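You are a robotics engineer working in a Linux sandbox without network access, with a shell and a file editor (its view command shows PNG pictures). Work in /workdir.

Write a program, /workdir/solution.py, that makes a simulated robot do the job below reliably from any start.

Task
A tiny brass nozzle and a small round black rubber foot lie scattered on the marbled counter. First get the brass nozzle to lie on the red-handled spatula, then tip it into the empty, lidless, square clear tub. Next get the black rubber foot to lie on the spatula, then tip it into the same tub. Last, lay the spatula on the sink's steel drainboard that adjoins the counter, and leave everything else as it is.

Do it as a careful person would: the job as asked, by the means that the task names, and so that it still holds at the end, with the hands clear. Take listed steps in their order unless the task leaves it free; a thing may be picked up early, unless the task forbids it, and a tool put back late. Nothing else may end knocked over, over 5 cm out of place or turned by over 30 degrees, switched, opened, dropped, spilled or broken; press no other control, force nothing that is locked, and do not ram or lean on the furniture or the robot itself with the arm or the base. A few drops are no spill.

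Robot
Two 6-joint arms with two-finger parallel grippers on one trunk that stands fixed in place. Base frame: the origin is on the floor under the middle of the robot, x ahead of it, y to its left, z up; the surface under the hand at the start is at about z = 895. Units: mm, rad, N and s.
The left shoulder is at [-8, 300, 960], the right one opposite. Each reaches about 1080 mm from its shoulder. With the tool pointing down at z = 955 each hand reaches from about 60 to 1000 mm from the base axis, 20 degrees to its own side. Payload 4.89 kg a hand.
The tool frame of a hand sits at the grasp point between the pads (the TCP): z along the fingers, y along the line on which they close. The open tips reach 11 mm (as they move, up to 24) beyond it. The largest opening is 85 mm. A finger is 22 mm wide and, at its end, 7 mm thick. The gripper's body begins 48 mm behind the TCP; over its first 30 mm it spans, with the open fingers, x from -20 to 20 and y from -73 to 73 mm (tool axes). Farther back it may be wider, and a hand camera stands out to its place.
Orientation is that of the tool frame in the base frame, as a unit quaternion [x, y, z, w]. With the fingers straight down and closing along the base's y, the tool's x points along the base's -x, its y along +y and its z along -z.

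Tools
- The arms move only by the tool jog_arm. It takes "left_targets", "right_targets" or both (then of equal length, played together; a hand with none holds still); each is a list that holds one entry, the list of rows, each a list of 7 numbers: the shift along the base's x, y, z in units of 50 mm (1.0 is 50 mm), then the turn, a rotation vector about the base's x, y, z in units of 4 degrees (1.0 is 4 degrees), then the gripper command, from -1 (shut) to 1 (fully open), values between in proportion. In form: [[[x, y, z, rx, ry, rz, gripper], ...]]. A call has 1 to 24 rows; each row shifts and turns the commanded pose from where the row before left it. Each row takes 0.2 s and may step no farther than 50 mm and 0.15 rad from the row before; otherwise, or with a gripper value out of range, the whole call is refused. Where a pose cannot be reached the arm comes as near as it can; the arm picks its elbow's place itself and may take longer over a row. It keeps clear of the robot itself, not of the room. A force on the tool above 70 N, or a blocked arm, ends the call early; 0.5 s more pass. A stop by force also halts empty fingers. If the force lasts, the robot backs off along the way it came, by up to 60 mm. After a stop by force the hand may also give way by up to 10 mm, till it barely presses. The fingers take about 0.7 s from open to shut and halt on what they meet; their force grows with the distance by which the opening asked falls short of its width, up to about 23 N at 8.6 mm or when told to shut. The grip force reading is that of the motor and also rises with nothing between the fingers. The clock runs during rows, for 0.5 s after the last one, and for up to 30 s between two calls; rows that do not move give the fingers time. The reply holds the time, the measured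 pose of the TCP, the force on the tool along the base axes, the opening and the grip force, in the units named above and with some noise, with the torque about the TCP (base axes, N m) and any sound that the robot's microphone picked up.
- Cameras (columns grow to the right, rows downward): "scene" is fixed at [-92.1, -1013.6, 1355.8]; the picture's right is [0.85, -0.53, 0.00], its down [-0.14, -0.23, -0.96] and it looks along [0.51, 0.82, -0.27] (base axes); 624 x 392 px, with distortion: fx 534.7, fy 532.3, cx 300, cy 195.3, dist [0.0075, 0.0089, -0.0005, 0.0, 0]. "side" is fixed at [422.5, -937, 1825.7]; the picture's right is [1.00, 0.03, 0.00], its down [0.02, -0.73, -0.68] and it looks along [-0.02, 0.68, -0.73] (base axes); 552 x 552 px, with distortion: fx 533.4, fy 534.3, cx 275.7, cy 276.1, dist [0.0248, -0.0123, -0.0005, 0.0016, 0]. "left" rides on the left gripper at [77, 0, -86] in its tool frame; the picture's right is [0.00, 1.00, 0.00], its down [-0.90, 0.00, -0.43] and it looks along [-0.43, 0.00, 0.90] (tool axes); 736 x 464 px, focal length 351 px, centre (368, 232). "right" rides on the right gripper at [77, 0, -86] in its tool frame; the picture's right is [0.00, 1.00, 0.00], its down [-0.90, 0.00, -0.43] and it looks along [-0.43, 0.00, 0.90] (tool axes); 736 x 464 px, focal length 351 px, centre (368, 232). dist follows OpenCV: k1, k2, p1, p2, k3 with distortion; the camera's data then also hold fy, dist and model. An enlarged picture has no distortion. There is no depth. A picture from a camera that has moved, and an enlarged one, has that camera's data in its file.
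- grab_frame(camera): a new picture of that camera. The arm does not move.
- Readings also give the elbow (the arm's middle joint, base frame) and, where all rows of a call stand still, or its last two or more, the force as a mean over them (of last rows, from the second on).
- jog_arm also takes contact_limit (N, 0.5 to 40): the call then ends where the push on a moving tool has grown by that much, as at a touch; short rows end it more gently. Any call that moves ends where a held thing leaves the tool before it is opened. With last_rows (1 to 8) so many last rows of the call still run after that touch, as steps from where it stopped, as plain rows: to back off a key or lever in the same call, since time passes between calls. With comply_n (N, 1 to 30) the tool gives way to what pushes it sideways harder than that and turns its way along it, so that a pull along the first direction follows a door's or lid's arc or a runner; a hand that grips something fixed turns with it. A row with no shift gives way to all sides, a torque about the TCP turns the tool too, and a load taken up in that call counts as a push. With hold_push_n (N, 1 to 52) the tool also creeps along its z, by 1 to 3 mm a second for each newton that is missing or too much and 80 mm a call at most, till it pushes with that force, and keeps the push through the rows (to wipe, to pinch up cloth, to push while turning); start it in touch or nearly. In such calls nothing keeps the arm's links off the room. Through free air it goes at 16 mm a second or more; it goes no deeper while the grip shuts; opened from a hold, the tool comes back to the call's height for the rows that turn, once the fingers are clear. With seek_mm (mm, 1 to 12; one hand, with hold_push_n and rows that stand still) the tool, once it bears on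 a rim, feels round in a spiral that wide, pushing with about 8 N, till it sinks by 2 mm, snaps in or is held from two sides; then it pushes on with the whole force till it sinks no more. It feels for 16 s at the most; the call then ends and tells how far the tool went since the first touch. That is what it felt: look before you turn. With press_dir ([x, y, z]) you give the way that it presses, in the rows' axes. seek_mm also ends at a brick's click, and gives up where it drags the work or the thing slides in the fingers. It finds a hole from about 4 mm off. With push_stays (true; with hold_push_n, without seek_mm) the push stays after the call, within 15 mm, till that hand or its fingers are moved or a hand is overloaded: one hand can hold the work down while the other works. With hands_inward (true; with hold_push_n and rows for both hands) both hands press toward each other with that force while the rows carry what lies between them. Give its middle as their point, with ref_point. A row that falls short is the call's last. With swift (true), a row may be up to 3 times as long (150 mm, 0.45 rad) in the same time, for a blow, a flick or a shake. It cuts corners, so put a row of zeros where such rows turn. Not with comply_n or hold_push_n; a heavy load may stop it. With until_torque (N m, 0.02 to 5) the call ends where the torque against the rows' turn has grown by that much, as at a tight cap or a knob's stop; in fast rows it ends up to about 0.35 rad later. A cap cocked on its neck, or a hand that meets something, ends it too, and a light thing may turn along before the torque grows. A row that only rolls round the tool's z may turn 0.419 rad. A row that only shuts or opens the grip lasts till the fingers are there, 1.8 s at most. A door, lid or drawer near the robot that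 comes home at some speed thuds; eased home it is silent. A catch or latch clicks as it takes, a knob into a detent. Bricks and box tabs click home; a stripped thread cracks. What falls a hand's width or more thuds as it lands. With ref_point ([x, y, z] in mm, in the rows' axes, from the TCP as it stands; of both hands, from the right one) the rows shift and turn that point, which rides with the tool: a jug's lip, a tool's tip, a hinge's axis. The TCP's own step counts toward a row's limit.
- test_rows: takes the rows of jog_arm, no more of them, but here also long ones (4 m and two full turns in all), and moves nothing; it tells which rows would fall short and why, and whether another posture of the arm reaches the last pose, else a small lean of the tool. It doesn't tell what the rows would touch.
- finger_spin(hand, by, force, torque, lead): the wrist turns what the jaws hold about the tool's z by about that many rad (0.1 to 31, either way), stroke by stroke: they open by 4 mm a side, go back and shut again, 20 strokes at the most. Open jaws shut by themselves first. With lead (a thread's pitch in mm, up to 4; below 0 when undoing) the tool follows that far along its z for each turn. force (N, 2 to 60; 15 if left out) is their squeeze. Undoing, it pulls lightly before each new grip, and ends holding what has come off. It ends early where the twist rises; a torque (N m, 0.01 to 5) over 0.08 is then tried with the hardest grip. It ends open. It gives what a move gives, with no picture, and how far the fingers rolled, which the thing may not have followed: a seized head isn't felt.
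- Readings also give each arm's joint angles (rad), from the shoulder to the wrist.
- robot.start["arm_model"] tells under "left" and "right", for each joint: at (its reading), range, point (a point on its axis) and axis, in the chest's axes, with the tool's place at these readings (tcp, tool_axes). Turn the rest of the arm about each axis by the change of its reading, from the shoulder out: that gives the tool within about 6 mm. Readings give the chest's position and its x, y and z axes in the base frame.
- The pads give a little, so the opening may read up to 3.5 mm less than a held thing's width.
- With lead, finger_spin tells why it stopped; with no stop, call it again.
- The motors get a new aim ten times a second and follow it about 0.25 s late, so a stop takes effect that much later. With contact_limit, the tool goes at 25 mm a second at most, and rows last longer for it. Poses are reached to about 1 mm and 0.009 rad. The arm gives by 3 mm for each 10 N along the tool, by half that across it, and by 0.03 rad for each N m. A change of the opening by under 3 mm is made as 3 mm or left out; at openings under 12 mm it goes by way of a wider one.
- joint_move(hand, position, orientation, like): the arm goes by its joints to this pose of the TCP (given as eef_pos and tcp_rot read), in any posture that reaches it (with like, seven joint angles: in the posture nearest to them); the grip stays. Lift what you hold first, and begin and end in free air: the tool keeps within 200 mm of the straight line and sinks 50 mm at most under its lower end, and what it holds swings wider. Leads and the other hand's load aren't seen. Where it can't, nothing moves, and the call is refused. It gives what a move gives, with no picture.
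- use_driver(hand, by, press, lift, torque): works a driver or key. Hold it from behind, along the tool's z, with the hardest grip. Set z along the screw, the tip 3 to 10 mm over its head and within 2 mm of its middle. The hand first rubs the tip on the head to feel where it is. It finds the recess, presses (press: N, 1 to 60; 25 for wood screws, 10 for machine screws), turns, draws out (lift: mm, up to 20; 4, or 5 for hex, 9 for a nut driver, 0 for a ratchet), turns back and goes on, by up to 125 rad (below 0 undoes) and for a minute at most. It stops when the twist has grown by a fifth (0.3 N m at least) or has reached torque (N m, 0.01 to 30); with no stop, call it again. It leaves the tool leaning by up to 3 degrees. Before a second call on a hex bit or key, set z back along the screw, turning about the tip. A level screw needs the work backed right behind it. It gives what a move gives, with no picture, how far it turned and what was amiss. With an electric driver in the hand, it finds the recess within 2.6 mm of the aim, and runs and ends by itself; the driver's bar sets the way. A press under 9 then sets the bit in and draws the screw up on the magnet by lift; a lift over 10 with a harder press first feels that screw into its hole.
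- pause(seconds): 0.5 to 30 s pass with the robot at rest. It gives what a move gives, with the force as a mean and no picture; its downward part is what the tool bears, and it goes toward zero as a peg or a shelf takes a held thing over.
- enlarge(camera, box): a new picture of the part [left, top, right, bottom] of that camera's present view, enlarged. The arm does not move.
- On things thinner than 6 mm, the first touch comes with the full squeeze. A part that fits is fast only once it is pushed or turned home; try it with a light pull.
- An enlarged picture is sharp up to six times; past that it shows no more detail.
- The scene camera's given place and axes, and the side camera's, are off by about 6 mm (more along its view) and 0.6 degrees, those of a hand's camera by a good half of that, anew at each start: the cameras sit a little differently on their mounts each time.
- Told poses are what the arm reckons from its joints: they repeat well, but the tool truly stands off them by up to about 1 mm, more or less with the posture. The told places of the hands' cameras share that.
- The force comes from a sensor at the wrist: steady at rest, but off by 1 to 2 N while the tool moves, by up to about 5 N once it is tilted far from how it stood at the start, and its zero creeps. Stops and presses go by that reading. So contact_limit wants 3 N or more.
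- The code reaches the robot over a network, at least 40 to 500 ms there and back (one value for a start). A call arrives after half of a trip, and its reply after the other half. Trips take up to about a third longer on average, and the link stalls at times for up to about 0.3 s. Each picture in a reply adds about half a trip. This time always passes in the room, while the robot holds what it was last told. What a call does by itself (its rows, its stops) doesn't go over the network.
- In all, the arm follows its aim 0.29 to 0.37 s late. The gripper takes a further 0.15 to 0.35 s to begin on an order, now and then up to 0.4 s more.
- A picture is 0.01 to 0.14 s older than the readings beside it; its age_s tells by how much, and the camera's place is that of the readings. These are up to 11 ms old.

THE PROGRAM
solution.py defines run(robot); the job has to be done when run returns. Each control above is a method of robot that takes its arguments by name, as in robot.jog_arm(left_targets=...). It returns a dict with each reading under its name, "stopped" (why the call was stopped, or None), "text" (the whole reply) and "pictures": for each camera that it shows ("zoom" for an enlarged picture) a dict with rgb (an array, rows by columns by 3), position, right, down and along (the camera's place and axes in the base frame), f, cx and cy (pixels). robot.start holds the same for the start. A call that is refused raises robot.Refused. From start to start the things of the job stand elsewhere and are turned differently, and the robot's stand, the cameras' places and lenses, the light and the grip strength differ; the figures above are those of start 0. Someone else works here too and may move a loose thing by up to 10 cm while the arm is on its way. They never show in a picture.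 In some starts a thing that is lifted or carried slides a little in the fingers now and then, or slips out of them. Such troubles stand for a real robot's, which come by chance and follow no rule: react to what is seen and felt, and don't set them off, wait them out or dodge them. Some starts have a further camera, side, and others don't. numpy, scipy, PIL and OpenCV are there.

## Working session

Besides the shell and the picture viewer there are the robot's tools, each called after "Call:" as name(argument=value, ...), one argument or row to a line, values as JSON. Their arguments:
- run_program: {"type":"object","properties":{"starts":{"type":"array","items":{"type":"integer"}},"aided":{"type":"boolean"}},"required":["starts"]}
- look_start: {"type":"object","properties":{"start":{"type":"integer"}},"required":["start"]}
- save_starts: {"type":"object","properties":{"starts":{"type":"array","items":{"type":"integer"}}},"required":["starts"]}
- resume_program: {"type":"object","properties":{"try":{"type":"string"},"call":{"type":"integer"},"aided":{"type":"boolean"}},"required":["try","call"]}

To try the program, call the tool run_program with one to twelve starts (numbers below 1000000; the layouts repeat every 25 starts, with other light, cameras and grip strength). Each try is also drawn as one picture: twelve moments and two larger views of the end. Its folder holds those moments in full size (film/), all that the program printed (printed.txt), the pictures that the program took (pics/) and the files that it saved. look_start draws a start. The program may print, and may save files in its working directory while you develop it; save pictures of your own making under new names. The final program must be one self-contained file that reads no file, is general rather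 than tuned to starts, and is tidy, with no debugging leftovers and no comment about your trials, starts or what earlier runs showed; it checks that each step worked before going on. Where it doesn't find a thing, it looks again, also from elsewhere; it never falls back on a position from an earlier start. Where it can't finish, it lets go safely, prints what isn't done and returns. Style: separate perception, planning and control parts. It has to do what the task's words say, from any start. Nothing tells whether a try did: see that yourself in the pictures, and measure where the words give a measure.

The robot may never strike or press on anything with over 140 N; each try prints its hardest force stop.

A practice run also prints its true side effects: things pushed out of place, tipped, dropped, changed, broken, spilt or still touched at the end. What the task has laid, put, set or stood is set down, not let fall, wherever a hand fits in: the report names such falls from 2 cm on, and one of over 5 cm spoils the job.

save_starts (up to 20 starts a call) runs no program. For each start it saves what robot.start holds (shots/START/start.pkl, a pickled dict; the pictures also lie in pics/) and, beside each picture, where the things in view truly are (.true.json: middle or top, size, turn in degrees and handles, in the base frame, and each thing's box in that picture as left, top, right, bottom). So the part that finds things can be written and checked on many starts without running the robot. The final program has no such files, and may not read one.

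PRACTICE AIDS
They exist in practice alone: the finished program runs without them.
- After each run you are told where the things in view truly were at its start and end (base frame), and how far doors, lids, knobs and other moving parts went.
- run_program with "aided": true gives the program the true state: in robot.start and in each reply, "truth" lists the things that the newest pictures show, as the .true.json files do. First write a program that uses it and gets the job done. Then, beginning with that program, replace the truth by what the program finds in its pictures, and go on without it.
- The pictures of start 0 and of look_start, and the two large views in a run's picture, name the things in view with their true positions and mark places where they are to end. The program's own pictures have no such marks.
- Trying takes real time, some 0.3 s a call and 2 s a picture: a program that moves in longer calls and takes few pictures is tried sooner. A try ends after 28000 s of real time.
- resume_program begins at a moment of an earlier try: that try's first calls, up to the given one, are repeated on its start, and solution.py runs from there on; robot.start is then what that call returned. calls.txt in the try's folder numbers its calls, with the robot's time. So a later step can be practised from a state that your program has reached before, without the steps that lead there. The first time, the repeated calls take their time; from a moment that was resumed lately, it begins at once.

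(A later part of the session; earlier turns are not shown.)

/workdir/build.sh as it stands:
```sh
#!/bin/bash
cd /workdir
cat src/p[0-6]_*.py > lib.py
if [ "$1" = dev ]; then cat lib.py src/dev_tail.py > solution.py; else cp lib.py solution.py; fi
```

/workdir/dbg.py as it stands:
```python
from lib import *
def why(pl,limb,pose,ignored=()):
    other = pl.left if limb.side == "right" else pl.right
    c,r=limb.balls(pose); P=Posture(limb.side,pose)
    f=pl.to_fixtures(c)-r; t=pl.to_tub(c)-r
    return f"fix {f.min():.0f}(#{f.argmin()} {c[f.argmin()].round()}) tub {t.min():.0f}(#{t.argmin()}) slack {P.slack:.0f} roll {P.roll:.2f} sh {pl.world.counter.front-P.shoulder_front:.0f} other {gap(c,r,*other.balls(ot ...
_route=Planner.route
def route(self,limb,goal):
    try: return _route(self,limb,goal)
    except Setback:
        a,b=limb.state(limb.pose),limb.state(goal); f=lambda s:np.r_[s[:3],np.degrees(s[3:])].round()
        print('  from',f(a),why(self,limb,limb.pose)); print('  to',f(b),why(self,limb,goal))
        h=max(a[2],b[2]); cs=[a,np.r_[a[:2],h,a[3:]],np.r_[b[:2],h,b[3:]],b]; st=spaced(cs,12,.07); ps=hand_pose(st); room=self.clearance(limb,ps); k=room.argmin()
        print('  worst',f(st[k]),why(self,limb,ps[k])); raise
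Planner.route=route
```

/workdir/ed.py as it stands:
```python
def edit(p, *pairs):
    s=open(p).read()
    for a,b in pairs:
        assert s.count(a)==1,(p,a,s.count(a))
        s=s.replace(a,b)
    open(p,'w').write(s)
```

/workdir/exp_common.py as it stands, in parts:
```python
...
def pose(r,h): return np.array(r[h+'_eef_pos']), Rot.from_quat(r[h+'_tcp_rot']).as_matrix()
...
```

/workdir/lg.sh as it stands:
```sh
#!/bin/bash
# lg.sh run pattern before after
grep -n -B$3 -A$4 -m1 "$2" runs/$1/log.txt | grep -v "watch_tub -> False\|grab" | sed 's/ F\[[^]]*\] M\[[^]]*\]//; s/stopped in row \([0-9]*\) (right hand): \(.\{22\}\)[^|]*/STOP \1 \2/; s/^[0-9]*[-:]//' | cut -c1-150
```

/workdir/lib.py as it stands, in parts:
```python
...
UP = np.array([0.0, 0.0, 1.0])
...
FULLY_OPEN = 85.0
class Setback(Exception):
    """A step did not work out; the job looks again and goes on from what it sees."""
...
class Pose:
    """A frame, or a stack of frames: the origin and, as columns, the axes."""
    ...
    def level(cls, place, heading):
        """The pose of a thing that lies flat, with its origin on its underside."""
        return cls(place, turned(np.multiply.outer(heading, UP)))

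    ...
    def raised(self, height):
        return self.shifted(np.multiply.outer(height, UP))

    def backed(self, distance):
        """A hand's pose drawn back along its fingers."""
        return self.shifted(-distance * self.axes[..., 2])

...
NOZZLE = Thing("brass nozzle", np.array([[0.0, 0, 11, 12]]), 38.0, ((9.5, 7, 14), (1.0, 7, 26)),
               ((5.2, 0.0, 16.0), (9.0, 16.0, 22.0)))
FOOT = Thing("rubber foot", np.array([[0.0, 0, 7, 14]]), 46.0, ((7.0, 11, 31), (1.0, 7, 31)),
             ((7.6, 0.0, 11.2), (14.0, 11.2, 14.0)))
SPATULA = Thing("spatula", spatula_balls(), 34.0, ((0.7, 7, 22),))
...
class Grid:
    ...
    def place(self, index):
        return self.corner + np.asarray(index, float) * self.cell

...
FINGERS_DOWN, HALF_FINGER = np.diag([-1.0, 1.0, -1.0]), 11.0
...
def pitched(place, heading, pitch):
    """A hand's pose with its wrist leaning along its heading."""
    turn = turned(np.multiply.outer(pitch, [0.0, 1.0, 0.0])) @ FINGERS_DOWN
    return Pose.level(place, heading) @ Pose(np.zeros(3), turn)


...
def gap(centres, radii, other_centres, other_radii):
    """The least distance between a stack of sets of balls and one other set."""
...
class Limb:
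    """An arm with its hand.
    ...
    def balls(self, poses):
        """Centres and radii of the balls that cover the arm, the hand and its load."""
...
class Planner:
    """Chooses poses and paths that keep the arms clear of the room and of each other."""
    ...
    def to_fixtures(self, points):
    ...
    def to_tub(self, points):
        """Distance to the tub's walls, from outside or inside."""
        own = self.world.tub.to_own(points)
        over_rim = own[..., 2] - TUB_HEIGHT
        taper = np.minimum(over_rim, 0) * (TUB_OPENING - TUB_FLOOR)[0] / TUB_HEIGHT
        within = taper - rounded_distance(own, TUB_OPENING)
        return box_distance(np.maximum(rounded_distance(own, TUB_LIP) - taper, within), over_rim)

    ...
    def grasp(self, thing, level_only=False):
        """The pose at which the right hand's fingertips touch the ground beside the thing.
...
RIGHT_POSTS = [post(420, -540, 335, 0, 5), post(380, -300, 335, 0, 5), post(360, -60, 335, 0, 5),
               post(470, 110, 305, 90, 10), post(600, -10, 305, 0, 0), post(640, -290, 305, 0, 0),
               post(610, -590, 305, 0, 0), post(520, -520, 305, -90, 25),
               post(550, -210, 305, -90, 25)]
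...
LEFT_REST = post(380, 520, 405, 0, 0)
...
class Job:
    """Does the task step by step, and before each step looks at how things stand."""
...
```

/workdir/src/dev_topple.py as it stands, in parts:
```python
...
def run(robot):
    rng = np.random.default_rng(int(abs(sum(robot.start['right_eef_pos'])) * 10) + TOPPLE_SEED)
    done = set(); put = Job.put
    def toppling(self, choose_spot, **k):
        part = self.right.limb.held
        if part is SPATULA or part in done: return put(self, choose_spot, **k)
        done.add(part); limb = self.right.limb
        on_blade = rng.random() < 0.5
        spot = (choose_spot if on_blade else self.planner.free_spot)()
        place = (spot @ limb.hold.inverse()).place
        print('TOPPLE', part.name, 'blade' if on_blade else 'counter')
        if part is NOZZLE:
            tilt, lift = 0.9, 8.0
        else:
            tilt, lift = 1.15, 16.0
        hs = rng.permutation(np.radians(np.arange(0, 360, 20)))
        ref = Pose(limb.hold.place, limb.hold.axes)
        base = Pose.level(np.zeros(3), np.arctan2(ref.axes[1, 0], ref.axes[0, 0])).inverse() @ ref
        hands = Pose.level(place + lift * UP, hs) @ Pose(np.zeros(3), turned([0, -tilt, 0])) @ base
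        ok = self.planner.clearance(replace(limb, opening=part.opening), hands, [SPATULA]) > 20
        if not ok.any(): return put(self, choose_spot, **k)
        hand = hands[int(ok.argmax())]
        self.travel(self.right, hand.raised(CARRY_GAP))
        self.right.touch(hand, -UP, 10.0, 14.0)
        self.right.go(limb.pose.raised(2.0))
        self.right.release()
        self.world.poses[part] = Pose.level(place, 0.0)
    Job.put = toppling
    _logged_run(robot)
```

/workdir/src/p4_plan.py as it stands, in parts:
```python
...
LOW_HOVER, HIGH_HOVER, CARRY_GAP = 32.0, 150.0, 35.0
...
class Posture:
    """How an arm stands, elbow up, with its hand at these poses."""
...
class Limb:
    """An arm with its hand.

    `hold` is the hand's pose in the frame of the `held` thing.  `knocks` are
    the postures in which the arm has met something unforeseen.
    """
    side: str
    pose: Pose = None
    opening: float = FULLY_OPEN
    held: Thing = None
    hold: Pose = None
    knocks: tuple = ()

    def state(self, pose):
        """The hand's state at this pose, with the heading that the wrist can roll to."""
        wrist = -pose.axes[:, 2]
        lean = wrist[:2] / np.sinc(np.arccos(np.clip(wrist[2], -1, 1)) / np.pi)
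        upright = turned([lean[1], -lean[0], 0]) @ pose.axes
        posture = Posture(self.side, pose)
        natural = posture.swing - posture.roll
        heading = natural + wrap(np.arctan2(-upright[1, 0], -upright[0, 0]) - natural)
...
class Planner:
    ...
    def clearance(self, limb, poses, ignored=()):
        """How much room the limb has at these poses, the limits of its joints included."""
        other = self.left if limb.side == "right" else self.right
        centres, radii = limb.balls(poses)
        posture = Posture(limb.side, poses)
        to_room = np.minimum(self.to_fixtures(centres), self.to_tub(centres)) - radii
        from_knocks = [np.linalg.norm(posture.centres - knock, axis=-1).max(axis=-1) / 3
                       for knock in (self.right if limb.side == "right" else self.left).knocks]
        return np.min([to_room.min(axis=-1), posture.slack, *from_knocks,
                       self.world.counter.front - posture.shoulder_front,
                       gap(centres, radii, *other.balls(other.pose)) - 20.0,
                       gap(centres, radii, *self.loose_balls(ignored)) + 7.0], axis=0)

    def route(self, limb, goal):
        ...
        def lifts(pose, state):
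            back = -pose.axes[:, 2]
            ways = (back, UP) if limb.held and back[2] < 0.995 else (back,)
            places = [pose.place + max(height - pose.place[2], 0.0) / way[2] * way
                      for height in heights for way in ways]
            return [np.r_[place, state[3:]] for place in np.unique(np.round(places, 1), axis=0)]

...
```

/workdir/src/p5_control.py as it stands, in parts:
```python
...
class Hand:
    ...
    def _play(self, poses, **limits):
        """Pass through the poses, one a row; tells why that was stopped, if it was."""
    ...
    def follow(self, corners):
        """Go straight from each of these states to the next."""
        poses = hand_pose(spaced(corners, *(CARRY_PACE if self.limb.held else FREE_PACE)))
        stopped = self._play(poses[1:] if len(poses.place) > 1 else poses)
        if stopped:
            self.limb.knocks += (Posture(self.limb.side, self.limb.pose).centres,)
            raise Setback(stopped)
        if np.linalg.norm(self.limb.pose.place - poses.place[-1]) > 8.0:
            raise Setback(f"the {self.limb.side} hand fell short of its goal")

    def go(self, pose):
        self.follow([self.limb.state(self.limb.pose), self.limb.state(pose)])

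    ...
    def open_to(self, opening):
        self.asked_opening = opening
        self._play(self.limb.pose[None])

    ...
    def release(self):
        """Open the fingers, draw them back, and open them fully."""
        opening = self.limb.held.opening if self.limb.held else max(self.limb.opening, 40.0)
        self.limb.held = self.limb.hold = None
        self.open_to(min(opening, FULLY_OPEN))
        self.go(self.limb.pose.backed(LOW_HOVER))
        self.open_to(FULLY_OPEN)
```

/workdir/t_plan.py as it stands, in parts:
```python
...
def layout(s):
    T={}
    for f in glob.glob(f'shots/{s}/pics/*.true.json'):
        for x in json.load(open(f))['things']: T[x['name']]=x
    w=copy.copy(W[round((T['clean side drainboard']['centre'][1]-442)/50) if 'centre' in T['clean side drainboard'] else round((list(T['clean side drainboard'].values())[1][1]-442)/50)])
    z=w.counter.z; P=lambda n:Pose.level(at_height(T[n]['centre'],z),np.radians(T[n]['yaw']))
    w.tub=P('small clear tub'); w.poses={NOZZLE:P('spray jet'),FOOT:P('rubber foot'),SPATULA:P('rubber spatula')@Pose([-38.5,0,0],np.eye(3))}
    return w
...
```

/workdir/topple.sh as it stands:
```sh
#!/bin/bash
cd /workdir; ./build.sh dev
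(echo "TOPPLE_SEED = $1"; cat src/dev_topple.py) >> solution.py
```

```bash
cd /workdir && python3 - <<'EOF'
from ed import edit
edit('src/p5_control.py',
('''        stopped = self._play(poses[1:] if len(poses.place) > 1 else poses)
        if stopped:
            self.limb.knocks += (Posture(self.limb.side, self.limb.pose).centres,)
            raise Setback(stopped)
        if np.linalg.norm(self.limb.pose.place - poses.place[-1]) > 8.0:
            raise Setback(f"the {self.limb.side} hand fell short of its goal")
''','''        stopped = self._play(poses[1:] if len(poses.place) > 1 else poses)
        if stopped:
            self.limb.shun(self.limb.pose)
            raise Setback(stopped)
        if np.linalg.norm(self.limb.pose.place - poses.place[-1]) > 8.0:
            self.limb.shun(poses[-1])
            raise Setback(f"the {self.limb.side} hand fell short of its goal")
'''),
('''        self.go(self.limb.pose.backed(LOW_HOVER))
        self.open_to(FULLY_OPEN)
''','''        try:
            self.go(self.limb.pose.backed(LOW_HOVER))
        except Setback:
            self.go(self.limb.pose.raised(LOW_HOVER))
        self.open_to(FULLY_OPEN)
'''))
edit('src/p4_plan.py',
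('''    `hold` is the hand's pose in the frame of the `held` thing.  `knocks` are
    the postures in which the arm has met something unforeseen.
''','''    `hold` is the hand's pose in the frame of the `held` thing.  `shunned` are
    the postures in which the arm met something, or that it could not get to.
'''),
('''    knocks: tuple = ()
''','''    shunned: tuple = ()

    def shun(self, pose):
        self.shunned += (Posture(self.side, pose).centres,)
'''),
('''        other = self.left if limb.side == "right" else self.right
''','''        own, other = (self.right, self.left) if limb.side == "right" else (self.left, self.right)
'''),
('''        from_knocks = [np.linalg.norm(posture.centres - knock, axis=-1).max(axis=-1) / 3
                       for knock in (self.right if limb.side == "right" else self.left).knocks]
        return np.min([to_room.min(axis=-1), posture.slack, *from_knocks,
''','''        to_shunned = [np.linalg.norm(posture.centres - shunned, axis=-1).max(axis=-1) / 3
                      for shunned in own.shunned]
        return np.min([to_room.min(axis=-1), posture.slack, *to_shunned,
'''),
('''            ways = (back, UP) if limb.held and back[2] < 0.995 else (back,)
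''','''            ways = (back, UP) if back[2] < (0.995 if limb.held else 0.9) else (back,)
'''))
edit('src/dev_topple.py',
('''        ok = self.planner.clearance(replace(limb, opening=part.opening), hands, [SPATULA]) > 20
''','''        ok = self.planner.clearance(replace(limb, opening=part.opening), hands, [SPATULA]) > 20
        ok &= (hands.axes[:, 2, 2] < -0.38) & (Posture('right', hands).swing < 0.3)
'''))
EOF
for s in 0 1 2 6 10 17; do echo "== $s"; grep -A14 "^stand_on" runs/016_start$s/log.txt | grep -v "watch_tub\|grab" | sed 's/ F\[[^]]*\] M\[[^]]*\]//; s/stopped in row \([0-9]*\) (right hand): \(.\{22\}\)[^|]*/STOP/' | cut -c1-130 | grep "stand\|[NF]\[\|touch\|SETB"; done
```

```text
== 0
== 1
== 2
== 6
== 10
== 17
```

```bash
cd /workdir && for s in 0 1 2 6 10 17; do echo "== $s"; grep -v "watch_tub\|grab" runs/016_start$s/log.txt | sed 's/ F\[[^]]*\] M\[[^]]*\]//; s/stopped in row \([0-9]*\) (right hand): \(.\{22\}\)[^|]*/STOP/' | cut -c1-130 | grep "^stand\|^tip\|^pick\|[NF]\[\|SETB" | sed 's/.*| //' | tr '\n' ';' | tr -s ' '; echo; done
```

```text
== 0
start N[497 74 906 -58 0] S[ 392 -169 899 22 0] T[ 465 -527 957 -31 0] F[ 685 -119 902 -106 0];pick brass nozzle;N[496 74 906 -58 1] ;N[ 474 -127 950 -56 52] ;N[ 473 -128 917 -55 51] ;N[ 473 -128 919 -55 51] ;N[ 473 -135 914 -70 0] ;tip brass nozzle;pick spatula;N[ 455 -506 1075 -152 0] S[ 408 -431 1060 -60 0] ;N[ 456 -505 1075 -152 0] S[ 409 -431 1060 -60 0] ;N[ 456 -505 1074 -152 0] ;N[ 470 -566 910 175 0] S[ 436 -474 1046 -60 54] ;pick rubber foot;F[ 733 -140 902 -101 0] ; pick SETBACK the rubber foot is not where it was;pick rubber foot;F[ 733 -140 902 -101 2] ;F[ 605 -271 944 9 48] ;F[ 528 -348 957 59 66] ;F[ 529 -348 919 60 66] ;F[ 529 -348 921 60 66] ;F[ 537 -354 910 69 0] ;tip rubber foot;pick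 spatula;S[ 457 -307 900 -30 0] F[ 537 -355 910 69 0] ;S[ 407 -430 1059 -60 0] F[ 454 -510 1069 40 0] ;F[ 454 -511 1069 40 0] ;F[ 454 -510 1069 40 0] ;S[ 433 -473 1047 -61 54] F[ 493 -582 911 0 112] ;pick spatula;
== 1
start N[ 450 -222 906 102 0] S[ 391 -479 899 99 0] T[ 596 -407 957 -140 0] F[ 618 -214 902 29 0];pick brass nozzle;N[ 377 -387 954 38 52] ;N[ 377 -387 917 39 51] ;N[ 377 -387 919 39 51] ;N[ 378 -392 914 53 0] ;tip brass nozzle;pick spatula;N[ 378 -392 914 54 0] S[ 392 -479 899 99 0] ;N[ 582 -428 1075 15 0] S[ 541 -506 1061 60 0] ;N[ 663 -490 1076 0 0] S[ 603 -555 1062 45 0] ;N[ 685 -505 907 140 103] S[ 617 -510 1053 30 54] SOUND ['he;pick rubber foot;F[ 619 -213 903 29 2] ;F[ 625 -202 947 12 66] ;F[ 624 -201 911 12 66] ;F[ 624 -201 913 12 66] ;F[ 625 -214 902 4 0] ;pick rubber foot;F[ 466 -365 944 -11 0] ;F[ 466 -363 910 -11 0] ;tip rubber foot;pick spatula;S[ 468 -451 899 90 0] F[ 467 -363 910 -11 0] ;S[ 605 -555 1061 45 0] F[ 666 -493 1072 -56 0] ;F[ 666 -493 1072 -56 0] ;F[ 667 -493 1072 -56 0] ;S[ 617 -509 1053 30 55] F[ 683 -416 906 45 180] ;pick spatula;
== 2
start N[374 -95 906 80 0] S[ 555 -141 899 -136 0] T[ 618 -397 957 21 0] F[ 708 -139 902 -131 0];pick brass nozzle;N[385 -85 940 166 38] ;N[ 391 -81 945 -149 51] ;N[ 391 -82 909 -149 52] ;N[ 391 -82 911 -149 52] ;N[ 374 -83 906 -135 0] ;pick brass nozzle;N[ 374 -83 906 -135 1] ;N[ 493 -201 948 -150 1] ;N[ 493 -201 914 -150 0] ;tip brass nozzle;pick spatula;N[ 613 -372 1064 -105 4] S[ 617 -284 1056 -90 4] ;N[ 615 -371 1076 -104 0] S[ 618 -284 1061 -90 0] ;N[ 615 -371 1075 -104 0] S[ 618 -284 1060 -90 0] ;N[ 591 -444 907 -66 103] S[ 618 -334 1048 -91 54] ;pick rubber foot;F[ 709 -141 902 -131 0] ;F[645 12 936 -40 33] ;F[ 498 -168 947 38 53] ;F[ 404 -340 954 128 65] ;F[ 403 -342 918 129 66] ;F[ 403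 -342 921 129 66] ;F[ 402 -349 910 107 0] ;tip rubber foot;pick spatula;S[ 587 -288 1052 -75 9] F[ 609 -374 1048 152 9] ;S[ 588 -288 1060 -75 0] F[ 610 -374 1071 152 0] ;F[ 610 -374 1071 152 0] ;S[ 600 -334 1046 -75 57] F[ 620 -409 910 -121 120] ;pick spatula;
== 6
start N[ 445 -14 906 -161 0] S[ 329 -162 899 -12 0] T[ 695 -447 957 -43 0] F[ 544 -125 902 -151 0];pick brass nozzle;N[ 445 -15 906 -160 1] ;N[ 427 -103 939 -67 28] ;N[ 407 -178 951 30 51] ;N[ 406 -180 917 30 52] ;N[ 406 -180 919 30 51] ;N[ 418 -181 914 16 0] ;tip brass nozzle;pick spatula;N[ 701 -388 1076 -13 0] S[ 633 -328 1062 -41 0] ;N[ 688 -413 1076 -17 0] S[ 623 -349 1062 -45 0] ;N[ 662 -430 907 54 103] S[ 636 -396 1053 -30 55] ;pick rubber foot;F[ 545 -125 902 -151 1] ;F[ 515 -267 940 -60 30] ;F[ 482 -426 957 22 66] ;F[ 480 -423 919 22 66] ;F[ 480 -423 920 22 66] ;F[ 482 -436 910 38 0] ;tip rubber foot;pick spatula;S[ 525 -354 899 -120 0] F[ 483 -436 910 38 0] ;S[ 623 -348 1061 -45 0] F[ 691 -411 1072 112 0] ;F[ 691 -411 1072 113 0] ;S[ 637 -396 1053 -30 54] F[ 741 -463 910 144 120] ;pick spatula;
== 10
start N[ 503 -234 906 -103 0] S[ 374 -265 899 60 0] T[ 708 -331 957 156 0] F[ 705 -190 902 34 0];pick brass nozzle;N[ 468 -266 906 -101 0] ; pick SETBACK the brass nozzle is not where it was;pick brass nozzle;N[ 441 -290 906 -100 1] ;N[ 487 -314 944 -23 41] ;N[ 499 -320 949 10 52] ;N[ 499 -318 909 10 52] ;N[ 499 -318 911 10 52] ;N[ 516 -327 906 -29 0] ;pick brass nozzle;N[ 516 -328 906 -29 1] ;N[ 418 -188 951 -14 1] ;N[ 419 -188 914 -14 0] ;tip brass nozzle;pick spatula;N[ 709 -369 1077 -14 0] S[ 663 -445 1063 60 0] ;N[ 671 -351 907 -103 103] S[ 662 -396 1068 46 54] ;pick rubber foot;F[ 705 -190 902 34 1] ;F[ 476 -185 952 115 43] ;F[ 486 -370 957 151 66] ;F[ 487 -369 919 151 65] ;F[ 487 -369 921 151 65]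 ;F[ 481 -378 910 156 0] ;tip rubber foot;pick spatula;S[ 528 -451 899 121 0] F[ 482 -378 910 156 0] ;S[ 663 -444 1064 60 0] F[ 705 -368 1075 95 0] ;S[ 663 -445 1064 60 0] F[ 705 -369 1075 95 0] ;F[ 705 -368 1075 95 0] ;S[ 664 -400 1071 47 52] F[ 698 -287 906 -17 0] ;pick spatula; seek SETBACK the spatula can't be made out; seek SETBACK the spatula can't be made out; recover SETBACK the spatula can't be made out; seek SETBACK the spatula can't be made out; recover SETBACK the spatula can't be made out; seek SETBACK the spatula can't be made out; recover SETBACK the spatula can't be made out; seek SETBACK the spatula can't be made out; recover SETBACK the spatula can't be made out; seek SETBACK the spatula can't be made out; recover SETBACK the spatula can't be made out; seek SETBACK the spatula can't be made out; recover SETBACK the spatula can't be made out; seek SETBACK the spatula can't be made out; seek SETBACK the spatula can't be made out; recover SETBACK the spatula can't be made out;
== 17
start N[277 13 906 -87 0] S[ 419 -326 899 152 0] T[ 707 -324 957 -7 0] F[ 396 -126 902 101 0];pick brass nozzle;N[276 15 906 -87 1] ;N[286 13 937 171 17] ;N[302 -2 941 51 35] ;N[303 -14 944 -27 52] ;N[303 -15 909 -27 51] ;N[303 -15 911 -27 51] ;N[306 2 906 -37 0] ;pick brass nozzle;N[306 3 906 -37 0] ;N[ 343 -284 951 -82 0] ;N[ 343 -284 914 -82 0] ;tip brass nozzle;pick spatula;N[ 705 -361 1078 -173 0] S[ 663 -437 1063 61 0] ;N[ 705 -362 1077 -174 0] S[ 663 -437 1063 60 0] ;N[ 705 -361 1077 -174 0] ;N[ 658 -303 907 179 103] S[ 663 -388 1061 46 54] ;pick rubber foot;F[ 396 -126 902 101 1] ;F[ 335 -339 944 9 26] ;F[ 426 -388 953 -109 53] ;F[ 489 -381 958 -144 66] ;F[ 489 -383 918 -145 66] ;F[ 490 -384 918 -145 66] ;F[ 489 -384 921 -145 66] ;F[ 484 -374 910 -139 0] ;tip rubber foot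;pick spatula;S[ 663 -436 1063 60 0] F[ 709 -359 1074 160 0] ;S[ 663 -437 1063 60 0] F[ 709 -359 1073 160 0] ;S[ 664 -389 1062 46 54] F[ 695 -309 906 153 0] ;pick spatula;
```

```bash
cd /workdir && python3 - <<'EOF'
from ed import edit
edit('src/dev_topple.py',
('tilt, lift = 0.9, 8.0','tilt, lift = 1.42, 10.0'),('tilt, lift = 1.15, 16.0','tilt, lift = 1.65, 15.0'),
('''    Job.put = toppling
''','''    Job.put = toppling
    global grasps_on
    plain = grasps_on
    def slanted(thing, level_only=False):
        g, c = plain(thing, level_only)
        if thing is SPATULA or thing in done or not picking: return g, c
        return g, c + 10.0 * (g.axes[:, 2, 2] < -0.85)
    grasps_on = slanted
    picking = []; grasp = Planner.grasp
    def pgrasp(self, *a, **k):
        picking.append(1)
        try: return grasp(self, *a, **k)
        finally: picking.clear()
    Planner.grasp = pgrasp
'''))
EOF
cat > seq.sh <<'EOF'
#!/bin/bash
for r in "$@"; do echo "== $r"; grep -v "watch_tub\|grab" runs/$r/log.txt | sed 's/ F\[[^]]*\] M\[[^]]*\]//; s/stopped in row \([0-9]*\) (right hand): \(.\{22\}\)[^|]*/STOP/; s/[ST]\[[^]]*\]//g' | cut -c1-130 | grep "^stand\|^tip\|^pick [br]\|[NF]\[\|SETB" | sed 's/.*| //; s/SOUND.*/SOUND/' | uniq | tr '\n' ';' | tr -s ' '; echo; done
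EOF
chmod +x seq.sh; ./topple.sh 0
```

```text
(no output)
```

Call:
run_program(
  starts=[0,1,2,3,10,12],
  aided=true,
)

```text
start 0: the program ran to its end; ended at 328 s after 151 calls; force stops 0; side effects: none; picture: runs/018_start0/film.png
truly, at the start (base frame, mm): spray jet middle [497.0, 74.0, 906.0], turned -58.0 degrees; rubber spatula middle [392.0, -169.0, 899.0], turned 22.0 degrees; small clear tub middle [465.0, -527.0, 957.0], turned -31.0 degrees; rubber foot middle [685.0, -119.0, 902.0], turned -106.0 degrees; clean side drainboard top [530.0, 442.0, 872.0], turned 180.0 degrees
truly, at the end (base frame, mm): spray jet middle [495.0, -567.0, 907.0], turned -100.0 degrees; rubber spatula middle [561.0, 307.0, 876.0], turned 20.0 degrees; small clear tub middle [465.0, -527.0, 957.0], turned -31.0 degrees; rubber foot middle [474.0, -564.0, 910.0], turned 83.0 degrees; clean side drainboard top [530.0, 442.0, 872.0], turned 180.0 degrees
truly, parts that move: capped wall faucet cold handle turns from 0 (shut) to 90 (open) degrees: 0 at the start, 0 to 0 on the way, 0 at the end; capped wall faucet hot handle turns from 0 (shut) to 90 (open) degrees: 0 at the start, 0 to 0 on the way, 0 at the end
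TOPPLE brass nozzle blade
TOPPLE rubber foot blade
Both parts are in the tub and the spatula lies on the drainboard.

start 1: the program ran to its end; ended at 344 s after 175 calls; force stops 0; side effects: none; picture: runs/018_start1/film.png
truly, at the start (base frame, mm): spray jet middle [450.0, -222.0, 906.0], turned 102.0 degrees; rubber spatula middle [391.0, -479.0, 899.0], turned 99.0 degrees; small clear tub middle [596.0, -407.0, 957.0], turned -140.0 degrees; rubber foot middle [618.0, -214.0, 902.0], turned 29.0 degrees; clean side drainboard top [530.0, 392.0, 872.0], turned -180.0 degrees; capped wall faucet cold handle middle [794.0, -387.0, 1305.0], turned to 0.0 degrees (shut 0.0, open 90.0); capped wall faucet hot handle middle [794.0, -153.0, 1305.0], turned to 0.0 degrees (shut 0.0, open 90.0)
truly, at the end (base frame, mm): spray jet middle [554.0, -411.0, 907.0], turned -29.0 degrees; rubber spatula middle [508.0, 311.0, 876.0], turned 120.0 degrees; small clear tub middle [596.0, -407.0, 957.0], turned -140.0 degrees; rubber foot middle [601.0, -392.0, 906.0], turned 14.0 degrees; clean side drainboard top [530.0, 392.0, 872.0], turned -180.0 degrees
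truly, parts that move: capped wall faucet cold handle turns from 0 (shut) to 90 (open) degrees: 0 at the start, 0 to 0 on the way, 0 at the end; capped wall faucet hot handle turns from 0 (shut) to 90 (open) degrees: 0 at the start, 0 to 0 on the way, 0 at the end
TOPPLE brass nozzle blade
TOPPLE rubber foot counter
Both parts are in the tub and the spatula lies on the drainboard.

start 2: the program ran to its end; ended at 501 s after 244 calls; force stops 0; side effects: none; picture: runs/018_start2/film.png
truly, at the start (base frame, mm): spray jet middle [374.0, -95.0, 906.0], turned 80.0 degrees; rubber spatula middle [555.0, -141.0, 899.0], turned -136.0 degrees; small clear tub middle [618.0, -397.0, 957.0], turned 21.0 degrees; rubber foot middle [708.0, -139.0, 902.0], turned -131.0 degrees; clean side drainboard top [530.0, 442.0, 872.0], turned 180.0 degrees; capped wall faucet cold handle middle [794.0, -337.0, 1305.0], turned to 0.0 degrees (shut 0.0, open 90.0); capped wall faucet hot handle middle [794.0, -104.0, 1305.0], turned to 0.0 degrees (shut 0.0, open 90.0)
truly, at the end (base frame, mm): spray jet middle [656.0, -394.0, 907.0], turned -148.0 degrees; rubber spatula middle [541.0, 304.0, 876.0], turned 0.0 degrees; small clear tub middle [618.0, -398.0, 957.0], turned 21.0 degrees; rubber foot middle [595.0, -362.0, 910.0], turned -61.0 degrees; clean side drainboard top [530.0, 442.0, 872.0], turned 180.0 degrees
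truly, parts that move: capped wall faucet cold handle turns from 0 (shut) to 90 (open) degrees: 0 at the start, 0 to 0 on the way, 0 at the end; capped wall faucet hot handle turns from 0 (shut) to 90 (open) degrees: 0 at the start, 0 to 0 on the way, 0 at the end
TOPPLE brass nozzle counter
TOPPLE rubber foot blade
Looking again: something slipped out of the fingers.
Looking again: the rubber foot is not where it was.
Both parts are in the tub and the spatula lies on the drainboard.

start 3: the program ran to its end; ended at 433 s after 219 calls; force stops 0; side effects: none; picture: runs/018_start3/film.png
truly, at the start (base frame, mm): spray jet middle [453.0, -30.0, 906.0], turned -133.0 degrees; rubber spatula middle [650.0, -239.0, 899.0], turned -29.0 degrees; small clear tub middle [478.0, -459.0, 957.0], turned -51.0 degrees; rubber foot middle [536.0, 45.0, 902.0], turned -53.0 degrees; clean side drainboard top [530.0, 442.0, 872.0], turned -180.0 degrees; capped wall faucet cold handle middle [794.0, -337.0, 1305.0], turned to 0.0 degrees (shut 0.0, open 90.0); capped wall faucet hot handle middle [794.0, -103.0, 1305.0], turned to 0.0 degrees (shut 0.0, open 90.0)
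truly, at the end (base frame, mm): spray jet middle [477.0, -409.0, 907.0], turned -142.0 degrees; rubber spatula middle [540.0, 298.0, 876.0], turned 0.0 degrees; small clear tub middle [478.0, -459.0, 957.0], turned -51.0 degrees; rubber foot middle [501.0, -499.0, 910.0], turned -84.0 degrees; clean side drainboard top [530.0, 442.0, 872.0], turned -180.0 degrees
truly, parts that move: capped wall faucet cold handle turns from 0 (shut) to 90 (open) degrees: 0 at the start, 0 to 0 on the way, 0 at the end; capped wall faucet hot handle turns from 0 (shut) to 90 (open) degrees: 0 at the start, 0 to 0 on the way, 0 at the end
TOPPLE brass nozzle blade
Looking again: something slipped out of the fingers.
Looking again: something slipped out of the fingers.
TOPPLE rubber foot blade
Looking again: something slipped out of the fingers.
Both parts are in the tub and the spatula lies on the drainboard.

start 10: the program ran to its end; ended at 425 s after 184 calls; force stops 0; side effects: none; picture: runs/018_start10/film.png
truly, at the start (base frame, mm): spray jet middle [503.0, -234.0, 906.0], turned -103.0 degrees; rubber spatula middle [374.0, -265.0, 899.0], turned 60.0 degrees; small clear tub middle [708.0, -331.0, 957.0], turned 156.0 degrees; rubber foot middle [705.0, -190.0, 902.0], turned 34.0 degrees; clean side drainboard top [530.0, 392.0, 872.0], turned 180.0 degrees; capped wall faucet hot handle middle [794.0, -154.0, 1305.0], turned to 0.0 degrees (shut 0.0, open 90.0); capped wall faucet cold handle middle [794.0, -387.0, 1305.0], turned to 0.0 degrees (shut 0.0, open 90.0)
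truly, at the end (base frame, mm): spray jet middle [765.0, -323.0, 907.0], turned 115.0 degrees; rubber spatula middle [511.0, 314.0, 876.0], turned 120.0 degrees; small clear tub middle [708.0, -331.0, 957.0], turned 156.0 degrees; rubber foot middle [674.0, -331.0, 906.0], turned -133.0 degrees; clean side drainboard top [530.0, 392.0, 872.0], turned 180.0 degrees
truly, parts that move: capped wall faucet hot handle turns from 0 (shut) to 90 (open) degrees: 0 at the start, 0 to 0 on the way, 0 at the end; capped wall faucet cold handle turns from 0 (shut) to 90 (open) degrees: 0 at the start, 0 to 0 on the way, 0 at the end
TOPPLE brass nozzle counter
TOPPLE rubber foot blade
Both parts are in the tub and the spatula lies on the drainboard.

start 12: the program ran to its end; ended at 998 s after 468 calls; force stops 0; side effects: none; picture: runs/018_start12/film.png
truly, at the start (base frame, mm): spray jet middle [388.0, -169.0, 906.0], turned 6.0 degrees; rubber spatula middle [440.0, -339.0, 899.0], turned 19.0 degrees; small clear tub middle [695.0, -300.0, 957.0], turned -148.0 degrees; rubber foot middle [706.0, -69.0, 902.0], turned 99.0 degrees; clean side drainboard top [530.0, 442.0, 872.0], turned 180.0 degrees; capped wall faucet cold handle middle [794.0, -337.0, 1305.0], turned to 0.0 degrees (shut 0.0, open 90.0); capped wall faucet hot handle middle [794.0, -104.0, 1305.0], turned to 0.0 degrees (shut 0.0, open 90.0)
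truly, at the end (base frame, mm): spray jet middle [818.0, -351.0, 906.0], turned -92.0 degrees; rubber spatula middle [526.0, -412.0, 899.0], turned 120.0 degrees; small clear tub middle [695.0, -300.0, 957.0], turned -148.0 degrees; rubber foot middle [706.0, -69.0, 902.0], turned 99.0 degrees; clean side drainboard top [530.0, 442.0, 872.0], turned 180.0 degrees; capped wall faucet cold handle middle [794.0, -337.0, 1305.0], turned to 0.0 degrees (shut 0.0, open 90.0); capped wall faucet hot handle middle [794.0, -104.0, 1305.0], turned to 0.0 degrees (shut 0.0, open 90.0)
truly, parts that move: capped wall faucet cold handle turns from 0 (shut) to 90 (open) degrees: 0 at the start, 0 to 0 on the way, 0 at the end; capped wall faucet hot handle turns from 0 (shut) to 90 (open) degrees: 0 at the start, 0 to 0 on the way, 0 at the end
TOPPLE brass nozzle blade
Looking again: the brass nozzle can't be made out.
Looking again: the brass nozzle can't be made out.
Looking again: the brass nozzle can't be made out.
Looking again: the brass nozzle can't be made out.
Looking again: the brass nozzle can't be made out.
Looking again: the brass nozzle can't be made out.
Looking again: the brass nozzle can't be made out.
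Not done (the brass nozzle can't be made out): tip the brass nozzle into the tub; tip the rubber foot into the tub; lay the spatula on the drainboard.
```

```bash
cd /workdir && ./seq.sh 018_start{0,1,2,3,10,12} | cut -c1-2600
```

```text
== 018_start0
start N[497 74 906 -58 0] F[ 685 -119 902 -106 0];pick brass nozzle;N[498 74 906 -57 1] ;N[ 489 -29 937 -154 45] ;N[ 467 -138 947 120 81] ;N[ 466 -142 947 116 82] ;N[ 466 -143 911 141 97] ;N[ 466 -143 913 141 97] ;N[ 464 -145 911 154 103] ;stand_on_blade brass nozzle [ 456.2 -154. 905.6] -138.0;N[ 464 -146 911 150 103] ;N[ 475 -134 947 177 179] ;N[ 475 -134 914 177 179] ;N[ 475 -133 914 177 180] ;tip brass nozzle;N[ 475 -134 914 177 180] ;N[ 453 -507 1074 94 180] ;N[ 493 -564 907 -104 103] SOUND;pick rubber foot;F[ 687 -120 902 -106 0] ;F[ 689 -120 902 -106 0] ;F[ 585 -265 939 3 72] ;F[ 529 -345 945 51 94] ;F[ 528 -346 917 51 94] ;F[ 528 -346 919 51 94] ;F[ 526 -338 914 37 120] ;tip rubber foot; F[ 447 -492 1073 8 120] ;N[ 495 -567 907 -100 103] F[ 474 -564 910 83 119] ;
== 018_start1
start N[ 450 -222 906 102 0] F[ 618 -214 902 29 0];pick brass nozzle;N[ 451 -222 906 101 1] ;N[ 383 -385 949 134 82] ;N[ 381 -385 912 172 90] ;N[ 381 -384 911 -138 103] ;N[ 381 -384 913 -138 103] ;N[ 381 -383 911 -135 103] ;stand_on_blade brass nozzle [ 385.4 -374. 908.7] 78.0;tip brass nozzle;N[ 382 -383 911 -133 103] ;N[ 474 -334 903 134 103] SOUND;N[ 458 -323 903 168 103] ;stand_on_blade brass nozzle [ 457.2 -334.4 900.7] -108.0;N[ 460 -323 903 168 103] ;N[ 385 -323 950 -138 179] ;N[ 384 -322 914 -137 179] ;N[ 384 -322 914 -137 180] ;tip brass nozzle;N[ 582 -431 1076 -167 180] ;N[ 553 -411 907 -29 103] SOUND;pick rubber foot;F[ 618 -215 902 29 0] ;F[ 382 -324 945 -1 0] ;F[ 384 -324 910 -1 0] ;F[ 385 -324 910 -1 0] ;tip rubber foot; F[ 389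 -324 910 -3 0] ; F[ 586 -433 1072 -33 0] ;N[ 554 -411 907 -29 103] F[ 601 -392 906 14 180] ;
== 018_start2
start N[374 -95 906 80 0] F[ 708 -139 902 -131 0];pick brass nozzle;N[393 -87 941 176 79] ;N[ 394 -87 943 -172 82] ;N[ 394 -87 905 -162 86] ;N[ 394 -87 907 -162 85] ;N[ 394 -93 903 -131 103] ;stand_on_blade brass nozzle [ 400.3 -103.1 899. ] -54.0;N[ 394 -94 903 -128 103] ;N[ 482 -193 946 -155 171] ;N[ 491 -202 947 -158 179] ;N[ 491 -202 914 -159 179] ;N[ 491 -202 914 -158 180] ;tip brass nozzle;N[ 617 -373 1075 -112 180] ;N[ 618 -373 1075 -111 180] ;N[ 656 -394 907 -148 103] SOUND;pick rubber foot;F[ 709 -141 902 -132 0] ;F[ 352 -144 937 -158 62] ;F[ 403 -305 946 -169 93] ;F[ 403 -305 917 -169 93] ;F[ 403 -305 919 -169 93] ;F[ 413 -330 906 -161 119] ;pick rubber foot;F[ 412 -331 906 -161 119] ;F[ 400 -298 947 -161 119] ;F[ 400 -299 914 -161 119] ;F[ 401 -298 914 -162 120] ;tip rubber foot; F[ 401 -299 914 -162 120] ; F[ 403 -257 906 157 121] ; tip SETBACK something slipped out of the fingers;F[ 404 -256 906 157 120] ;stand_on_blade rubber foot [ 398. -262. 900.5] -138.0;pick rubber foot; pick SETBACK the rubber foot is not where it was;stand_on_blade rubber foot [ 398.5 -262.6 900.5] -132.0;pick rubber foot; F[ 406 -256 906 161 120] ;F[ 405 -255 906 160 120] ;F[ 404 -256 906 154 117] ; F[ 403 -296 947 126 94] ;F[ 402 -296 917 125 93] ;F[ 396 -297 914 140 120] ;stand_on_blade rubber foot [ 390. -301.7 908.5] -144.0;F[ 405 -301 946 176 179] ;F[ 406 -300 910 176 179] ;F[ 406 -300 910 176 180] ;tip rubber foot; F[ 612 -374 1063 -110 177] ; F[ 611 -373 1071 -110 180] ; F[ 611 -374 1071 -110 180] ; F[ 611 -373 1071 -110 180] ; F[ 595 -362 910 -61 120] ;
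== 018_start3
start N[ 453 -30 906 -133 0] F[536 45 902 -53 0];pick brass nozzle;N[ 452 -31 906 -133 0] ;N[ 467 -103 943 -150 58] ;N[ 564 -230 907 -122 138] ; put SETBACK something slipped out of the fingers;N[ 563 -230 907 -122 138] ;N[ 554 -240 903 -74 103] ; put SETBACK something slipped out of the fingers;stand_on_blade brass nozzle [ 560.9 -232.8 899.7] 48.0;pick brass nozzle;N[ 559 -242 903 -111 102] ;N[ 672 -369 941 -126 102] ;N[ 673 -369 911 -126 102] ;N[ 673 -370 911 -128 103] ;stand_on_blade brass nozzle [ 684.2 -372.9 907.7] -12.0;tip brass nozzle;N[ 673 -370 911 -129 103] ;N[ 479 -437 1071 -131 103] ;N[ 479 -438 1071 -176 103] ;N[ 477 -409 907 -142 103] SOUND;pick rubber foot;F[539 45 902 -55 0] ;F[540 44 902 -57 0] ;F[543 26 902 -67 0] ; put SETBACK something slipped out of the fingers;pick rubber foot;F[543 25 903 -66 2] ;F[ 612 -307 945 -97 2] ;F[ 613 -306 910 -97 2] ;F[ 613 -306 910 -96 0] ;tip rubber foot; F[ 612 -307 910 -96 0] ; F[ 470 -436 1066 -142 2] ; F[ 470 -436 1065 -142 3] ; F[ 501 -499 910 -84 120] ;
== 018_start10
start N[ 503 -234 906 -103 0] F[ 705 -190 902 34 0];pick brass nozzle;N[ 502 -233 906 -103 1] ;N[ 383 -134 944 -175 63] ;N[ 544 -253 945 143 81] ;N[ 545 -252 907 143 81] ;N[ 545 -253 906 155 86] ;N[ 545 -253 907 155 86] ;N[ 549 -261 903 -47 103] ;stand_on_blade brass nozzle [ 545.5 -271.4 902.2] -108.0;N[ 549 -261 903 -48 103] ;N[ 417 -190 952 -113 179] ;N[ 417 -191 914 -113 179] ;N[ 417 -190 914 -113 180] ;tip brass nozzle;N[ 418 -191 914 -114 180] ;N[ 707 -371 1077 -113 180] ;N[ 765 -323 907 115 103] SOUND;pick rubber foot;F[ 705 -190 902 35 0] ;F[ 473 -175 958 112 65] ;F[ 490 -366 953 149 95] ;F[ 491 -367 917 149 95] ;F[ 491 -367 919 149 95] ;F[ 510 -350 906 126 120] ; F[ 509 -350 906 125 120] ;stand_on_blade rubber foot [ 503.9 -352.8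 903.8] -150.0;pick rubber foot;F[ 511 -348 906 124 115] ;F[ 567 -500 950 107 103] ;F[ 567 -500 916 107 104] ;F[ 564 -501 914 109 120] ;stand_on_blade rubber foot [ 557.8 -502.5 911.8] -168.0;tip rubber foot; F[ 706 -363 1078 45 120] ; F[ 674 -331 906 -133 180] SOUND;
== 018_start12
start N[ 388 -169 906 6 0] F[706 -69 902 99 0];pick brass nozzle;N[ 486 -292 949 -36 70] ;N[ 519 -318 950 -68 81] ;N[ 519 -321 913 -62 83] ;N[ 519 -321 916 -62 83] ;N[ 518 -330 911 50 103] ;stand_on_blade brass nozzle [ 514.4 -341. 908.2] -102.0;pick brass nozzle;N[ 518 -330 911 42 102] ;N[ 518 -330 911 45 103] ;N[ 518 -329 911 59 103] ;N[ 520 -313 946 59 103] ;N[ 521 -313 911 59 103] ;N[ 522 -313 911 79 103] ;stand_on_blade brass nozzle [ 518.1 -323.3 908.2] -108.0;tip brass nozzle;N[ 522 -313 911 82 103] ;N[ 682 -341 1073 32 103] ;N[ 818 -351 906 -92 0] SOUND; seek SETBACK the brass nozzle can't be made out;
```

```bash
cd /workdir && cat > t_right.py <<'EOF'
from t_plan import *
def parts(pl,limb,poses):
    c,r=limb.balls(poses); P=Posture('right',poses)
    return dict(fix=(pl.to_fixtures(c)-r).min(-1),tub=(pl.to_tub(c)-r).min(-1),slack=P.slack,roll=np.degrees(P.roll),swing=np.degrees(P.swing),sh=pl.world.counter.front-P.shoulder_front,other=gap(c,r,*pl.left.balls(pl.left.pose))-20,which=(pl.to_fixtures(c)-r).argmin(-1))
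for s,part,x,y,z,h in ((1,NOZZLE,385,-374,903,78),(2,FOOT,398,-262,895,-138),(3,NOZZLE,561,-233,895,48),(3,NOZZLE,684,-373,903,-12),(10,FOOT,504,-353,895,-150),(10,FOOT,558,-502,903,-168),(12,NOZZLE,514,-341,903,-102)):
    w=layout(s); pl=Planner(w,Limb('right',RIGHT_POSTS[-1]),Limb('left',LEFT_REST))
    slant=part.topple/2
    tips = pitched(HALF_FINGER * np.array([-1.0, 0.0, np.sin(slant)]),np.array([0.0, np.pi]), np.array([-slant, slant]))
    g=(Pose.level([x,y,z],np.radians(h))@tips).backed(23.)
    print(s,part.name,h,parts(pl,Limb('right',opening=part.opening),g))
EOF
python3 t_right.py | sed 's/array//g'; ./lg.sh 018_start12 "^tip" 0 40 | tail -32
```

```text
1 brass nozzle 78 {'fix': ([120., 120.]), 'tub': ([68., 68.]), 'slack': ([139., 139.]), 'roll': ([-134.,   46.]), 'swing': ([-49., -49.]), 'sh': ([-3., -3.]), 'other': ([292., 292.]), 'which': ([24, 24])}
2 rubber foot -138 {'fix': ([202., 202.]), 'tub': ([94., 94.]), 'slack': ([ 62., 320.]), 'roll': ([156., -24.]), 'swing': ([15., 15.]), 'sh': ([156., 156.]), 'other': ([342., 342.]), 'which': ([0, 0])}
3 brass nozzle 48 {'fix': ([212., 212.]), 'tub': ([2., 2.]), 'slack': ([154., 154.]), 'roll': ([-53., 127.]), 'swing': ([-12., -12.]), 'sh': ([113., 113.]), 'other': ([368., 368.]), 'which': ([19, 19])}
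3 brass nozzle -12 {'fix': ([145., 139.]), 'tub': ([-17., -17.]), 'slack': ([234.,  -7.]), 'roll': ([   4., -176.]), 'swing': ([-6., -6.]), 'sh': ([132., 132.]), 'other': ([390., 390.]), 'which': ([7, 5])}
10 rubber foot -150 {'fix': ([78., 78.]), 'tub': ([-4.,  2.]), 'slack': ([ 69., 282.]), 'roll': ([154., -26.]), 'swing': ([1., 1.]), 'sh': ([156., 156.]), 'other': ([374., 374.]), 'which': ([0, 0])}
10 rubber foot -168 {'fix': ([13., 13.]), 'tub': ([45., 52.]), 'slack': ([ 66., 226.]), 'roll': ([155., -25.]), 'swing': ([-17., -17.]), 'sh': ([95., 95.]), 'other': ([445., 445.]), 'which': ([0, 0])}
12 brass nozzle -102 {'fix': ([163., 163.]), 'tub': ([6., 6.]), 'slack': ([185., 330.]), 'roll': ([121., -59.]), 'swing': ([13., 13.]), 'sh': ([156., 156.]), 'other': ([341., 341.]), 'which': ([0, 0])}
  #66 135.1 jog_ r5 [ 393.9 -354.1  950.8] [19  0  0] w85.2  |  
 sight spatula -> [ 405.1 -350.6  895.1] 19.0 
  #68 140.2 jog_ r20 [ 396.7 -354.1  918. ] [19  0  0] w34.3 STOP 19 the force on the tool |  
 touch -> -0.12117962844490646 
  #69 141.4 jog_ r1 [ 395.1 -353.7  924.5] [19  0  0] w34.3  |  
  #70 142.6 jog_ r1 [ 395.3 -353.5  918.8] [19  0  0] w34.3  |  
  #71 144.6 jog_ r1 [ 395.4 -353.5  919.1] [19  0  0] w18.0  | N[ 522 -313  911   82  103] S[ 439 -338  900   19    0] 
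  #72 150.5 jog_ r24 [ 590.3 -431.7 1081.5] [45  0  0] w18.0  | N[ 682 -341 1073   32  103] S[ 624 -398 1062   45    0] 
 note_slope -0.0009724497397446732 -> False 
check_tub 
  #74 155.0 jog_ l14 [ 562.7  -40.2 1204. ] [-63 -12  25] w85.2  | N[ 818 -351  906  -92    0] S[ 624 -399 1062   45    0] SOUND ['heard: thud']
  #75 155.0 enla l0 [ 562.7  -40.2 1204. ] [-63 -12  25] w85.2 F M  | S[ 623 -398 1062   45    0] 
 watch_tub -> True [ 694.4 -301.2  895.1] 32.5
  #76 162.3 jog_ r24 [ 609.8 -353.6 1097.6] [45 14 52] w18.0  | S[ 634 -354 1051   27   57] 
  #77 164.2 paus r0 [ 609.9 -353.7 1097.6] [45 14 52] w18.0  |  
  #78 168.2 jog_ r14 [ 589.9 -431.7 1081.5] [45  0  0] w18.0  | S[ 623 -398 1058   45    4] 
  #79 172.0 jog_ l14 [ 378.9  519.8 1301.1] [0 0 0] w85.2  |  
 note_slope 0.06653844570807778 -> True 
put free_spot
  #81 177.6 jog_ r16 [ 549.6 -453.7  954.6] [119   2  -3] w18.0  | S[ 527 -411  932  120    3] 
 note_slope 0.09822080230382225 -> False 
  #83 181.7 jog_ r24 [ 549.2 -454.6  925.8] [119   2  -3] w18.0 STOP 13 the force on the tool | S[ 526 -412  904  120    2] 
 touch 7.0 14.0 -> 6.622831518162457 
  #84 183.2 jog_ r1 [ 549.2 -454.6  925.8] [119   2  -3] w34.1  | S[ 526 -412  899  120    0] 
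  #85 184.5 jog_ r1 [ 550.  -456.4  958.1] [119   2  -3] w34.1  |  
  #86 186.2 jog_ r1 [ 550.1 -456.2  958.1] [120   2  -3] w85.2  |  
seek brass nozzle
  #87 190.4 jog_ r11 [ 652.7 -261.2 1135.8] [135  -8   8] w85.2  |  
 watch_tub -> True [ 694.4 -301.2  895.1] 32.5
 sight brass nozzle -> None 
search brass nozzle 
  #89 197.2 jog_ r19 [ 639.5 -289.6 1199.4] [0 0 0] w85.2  |  
```

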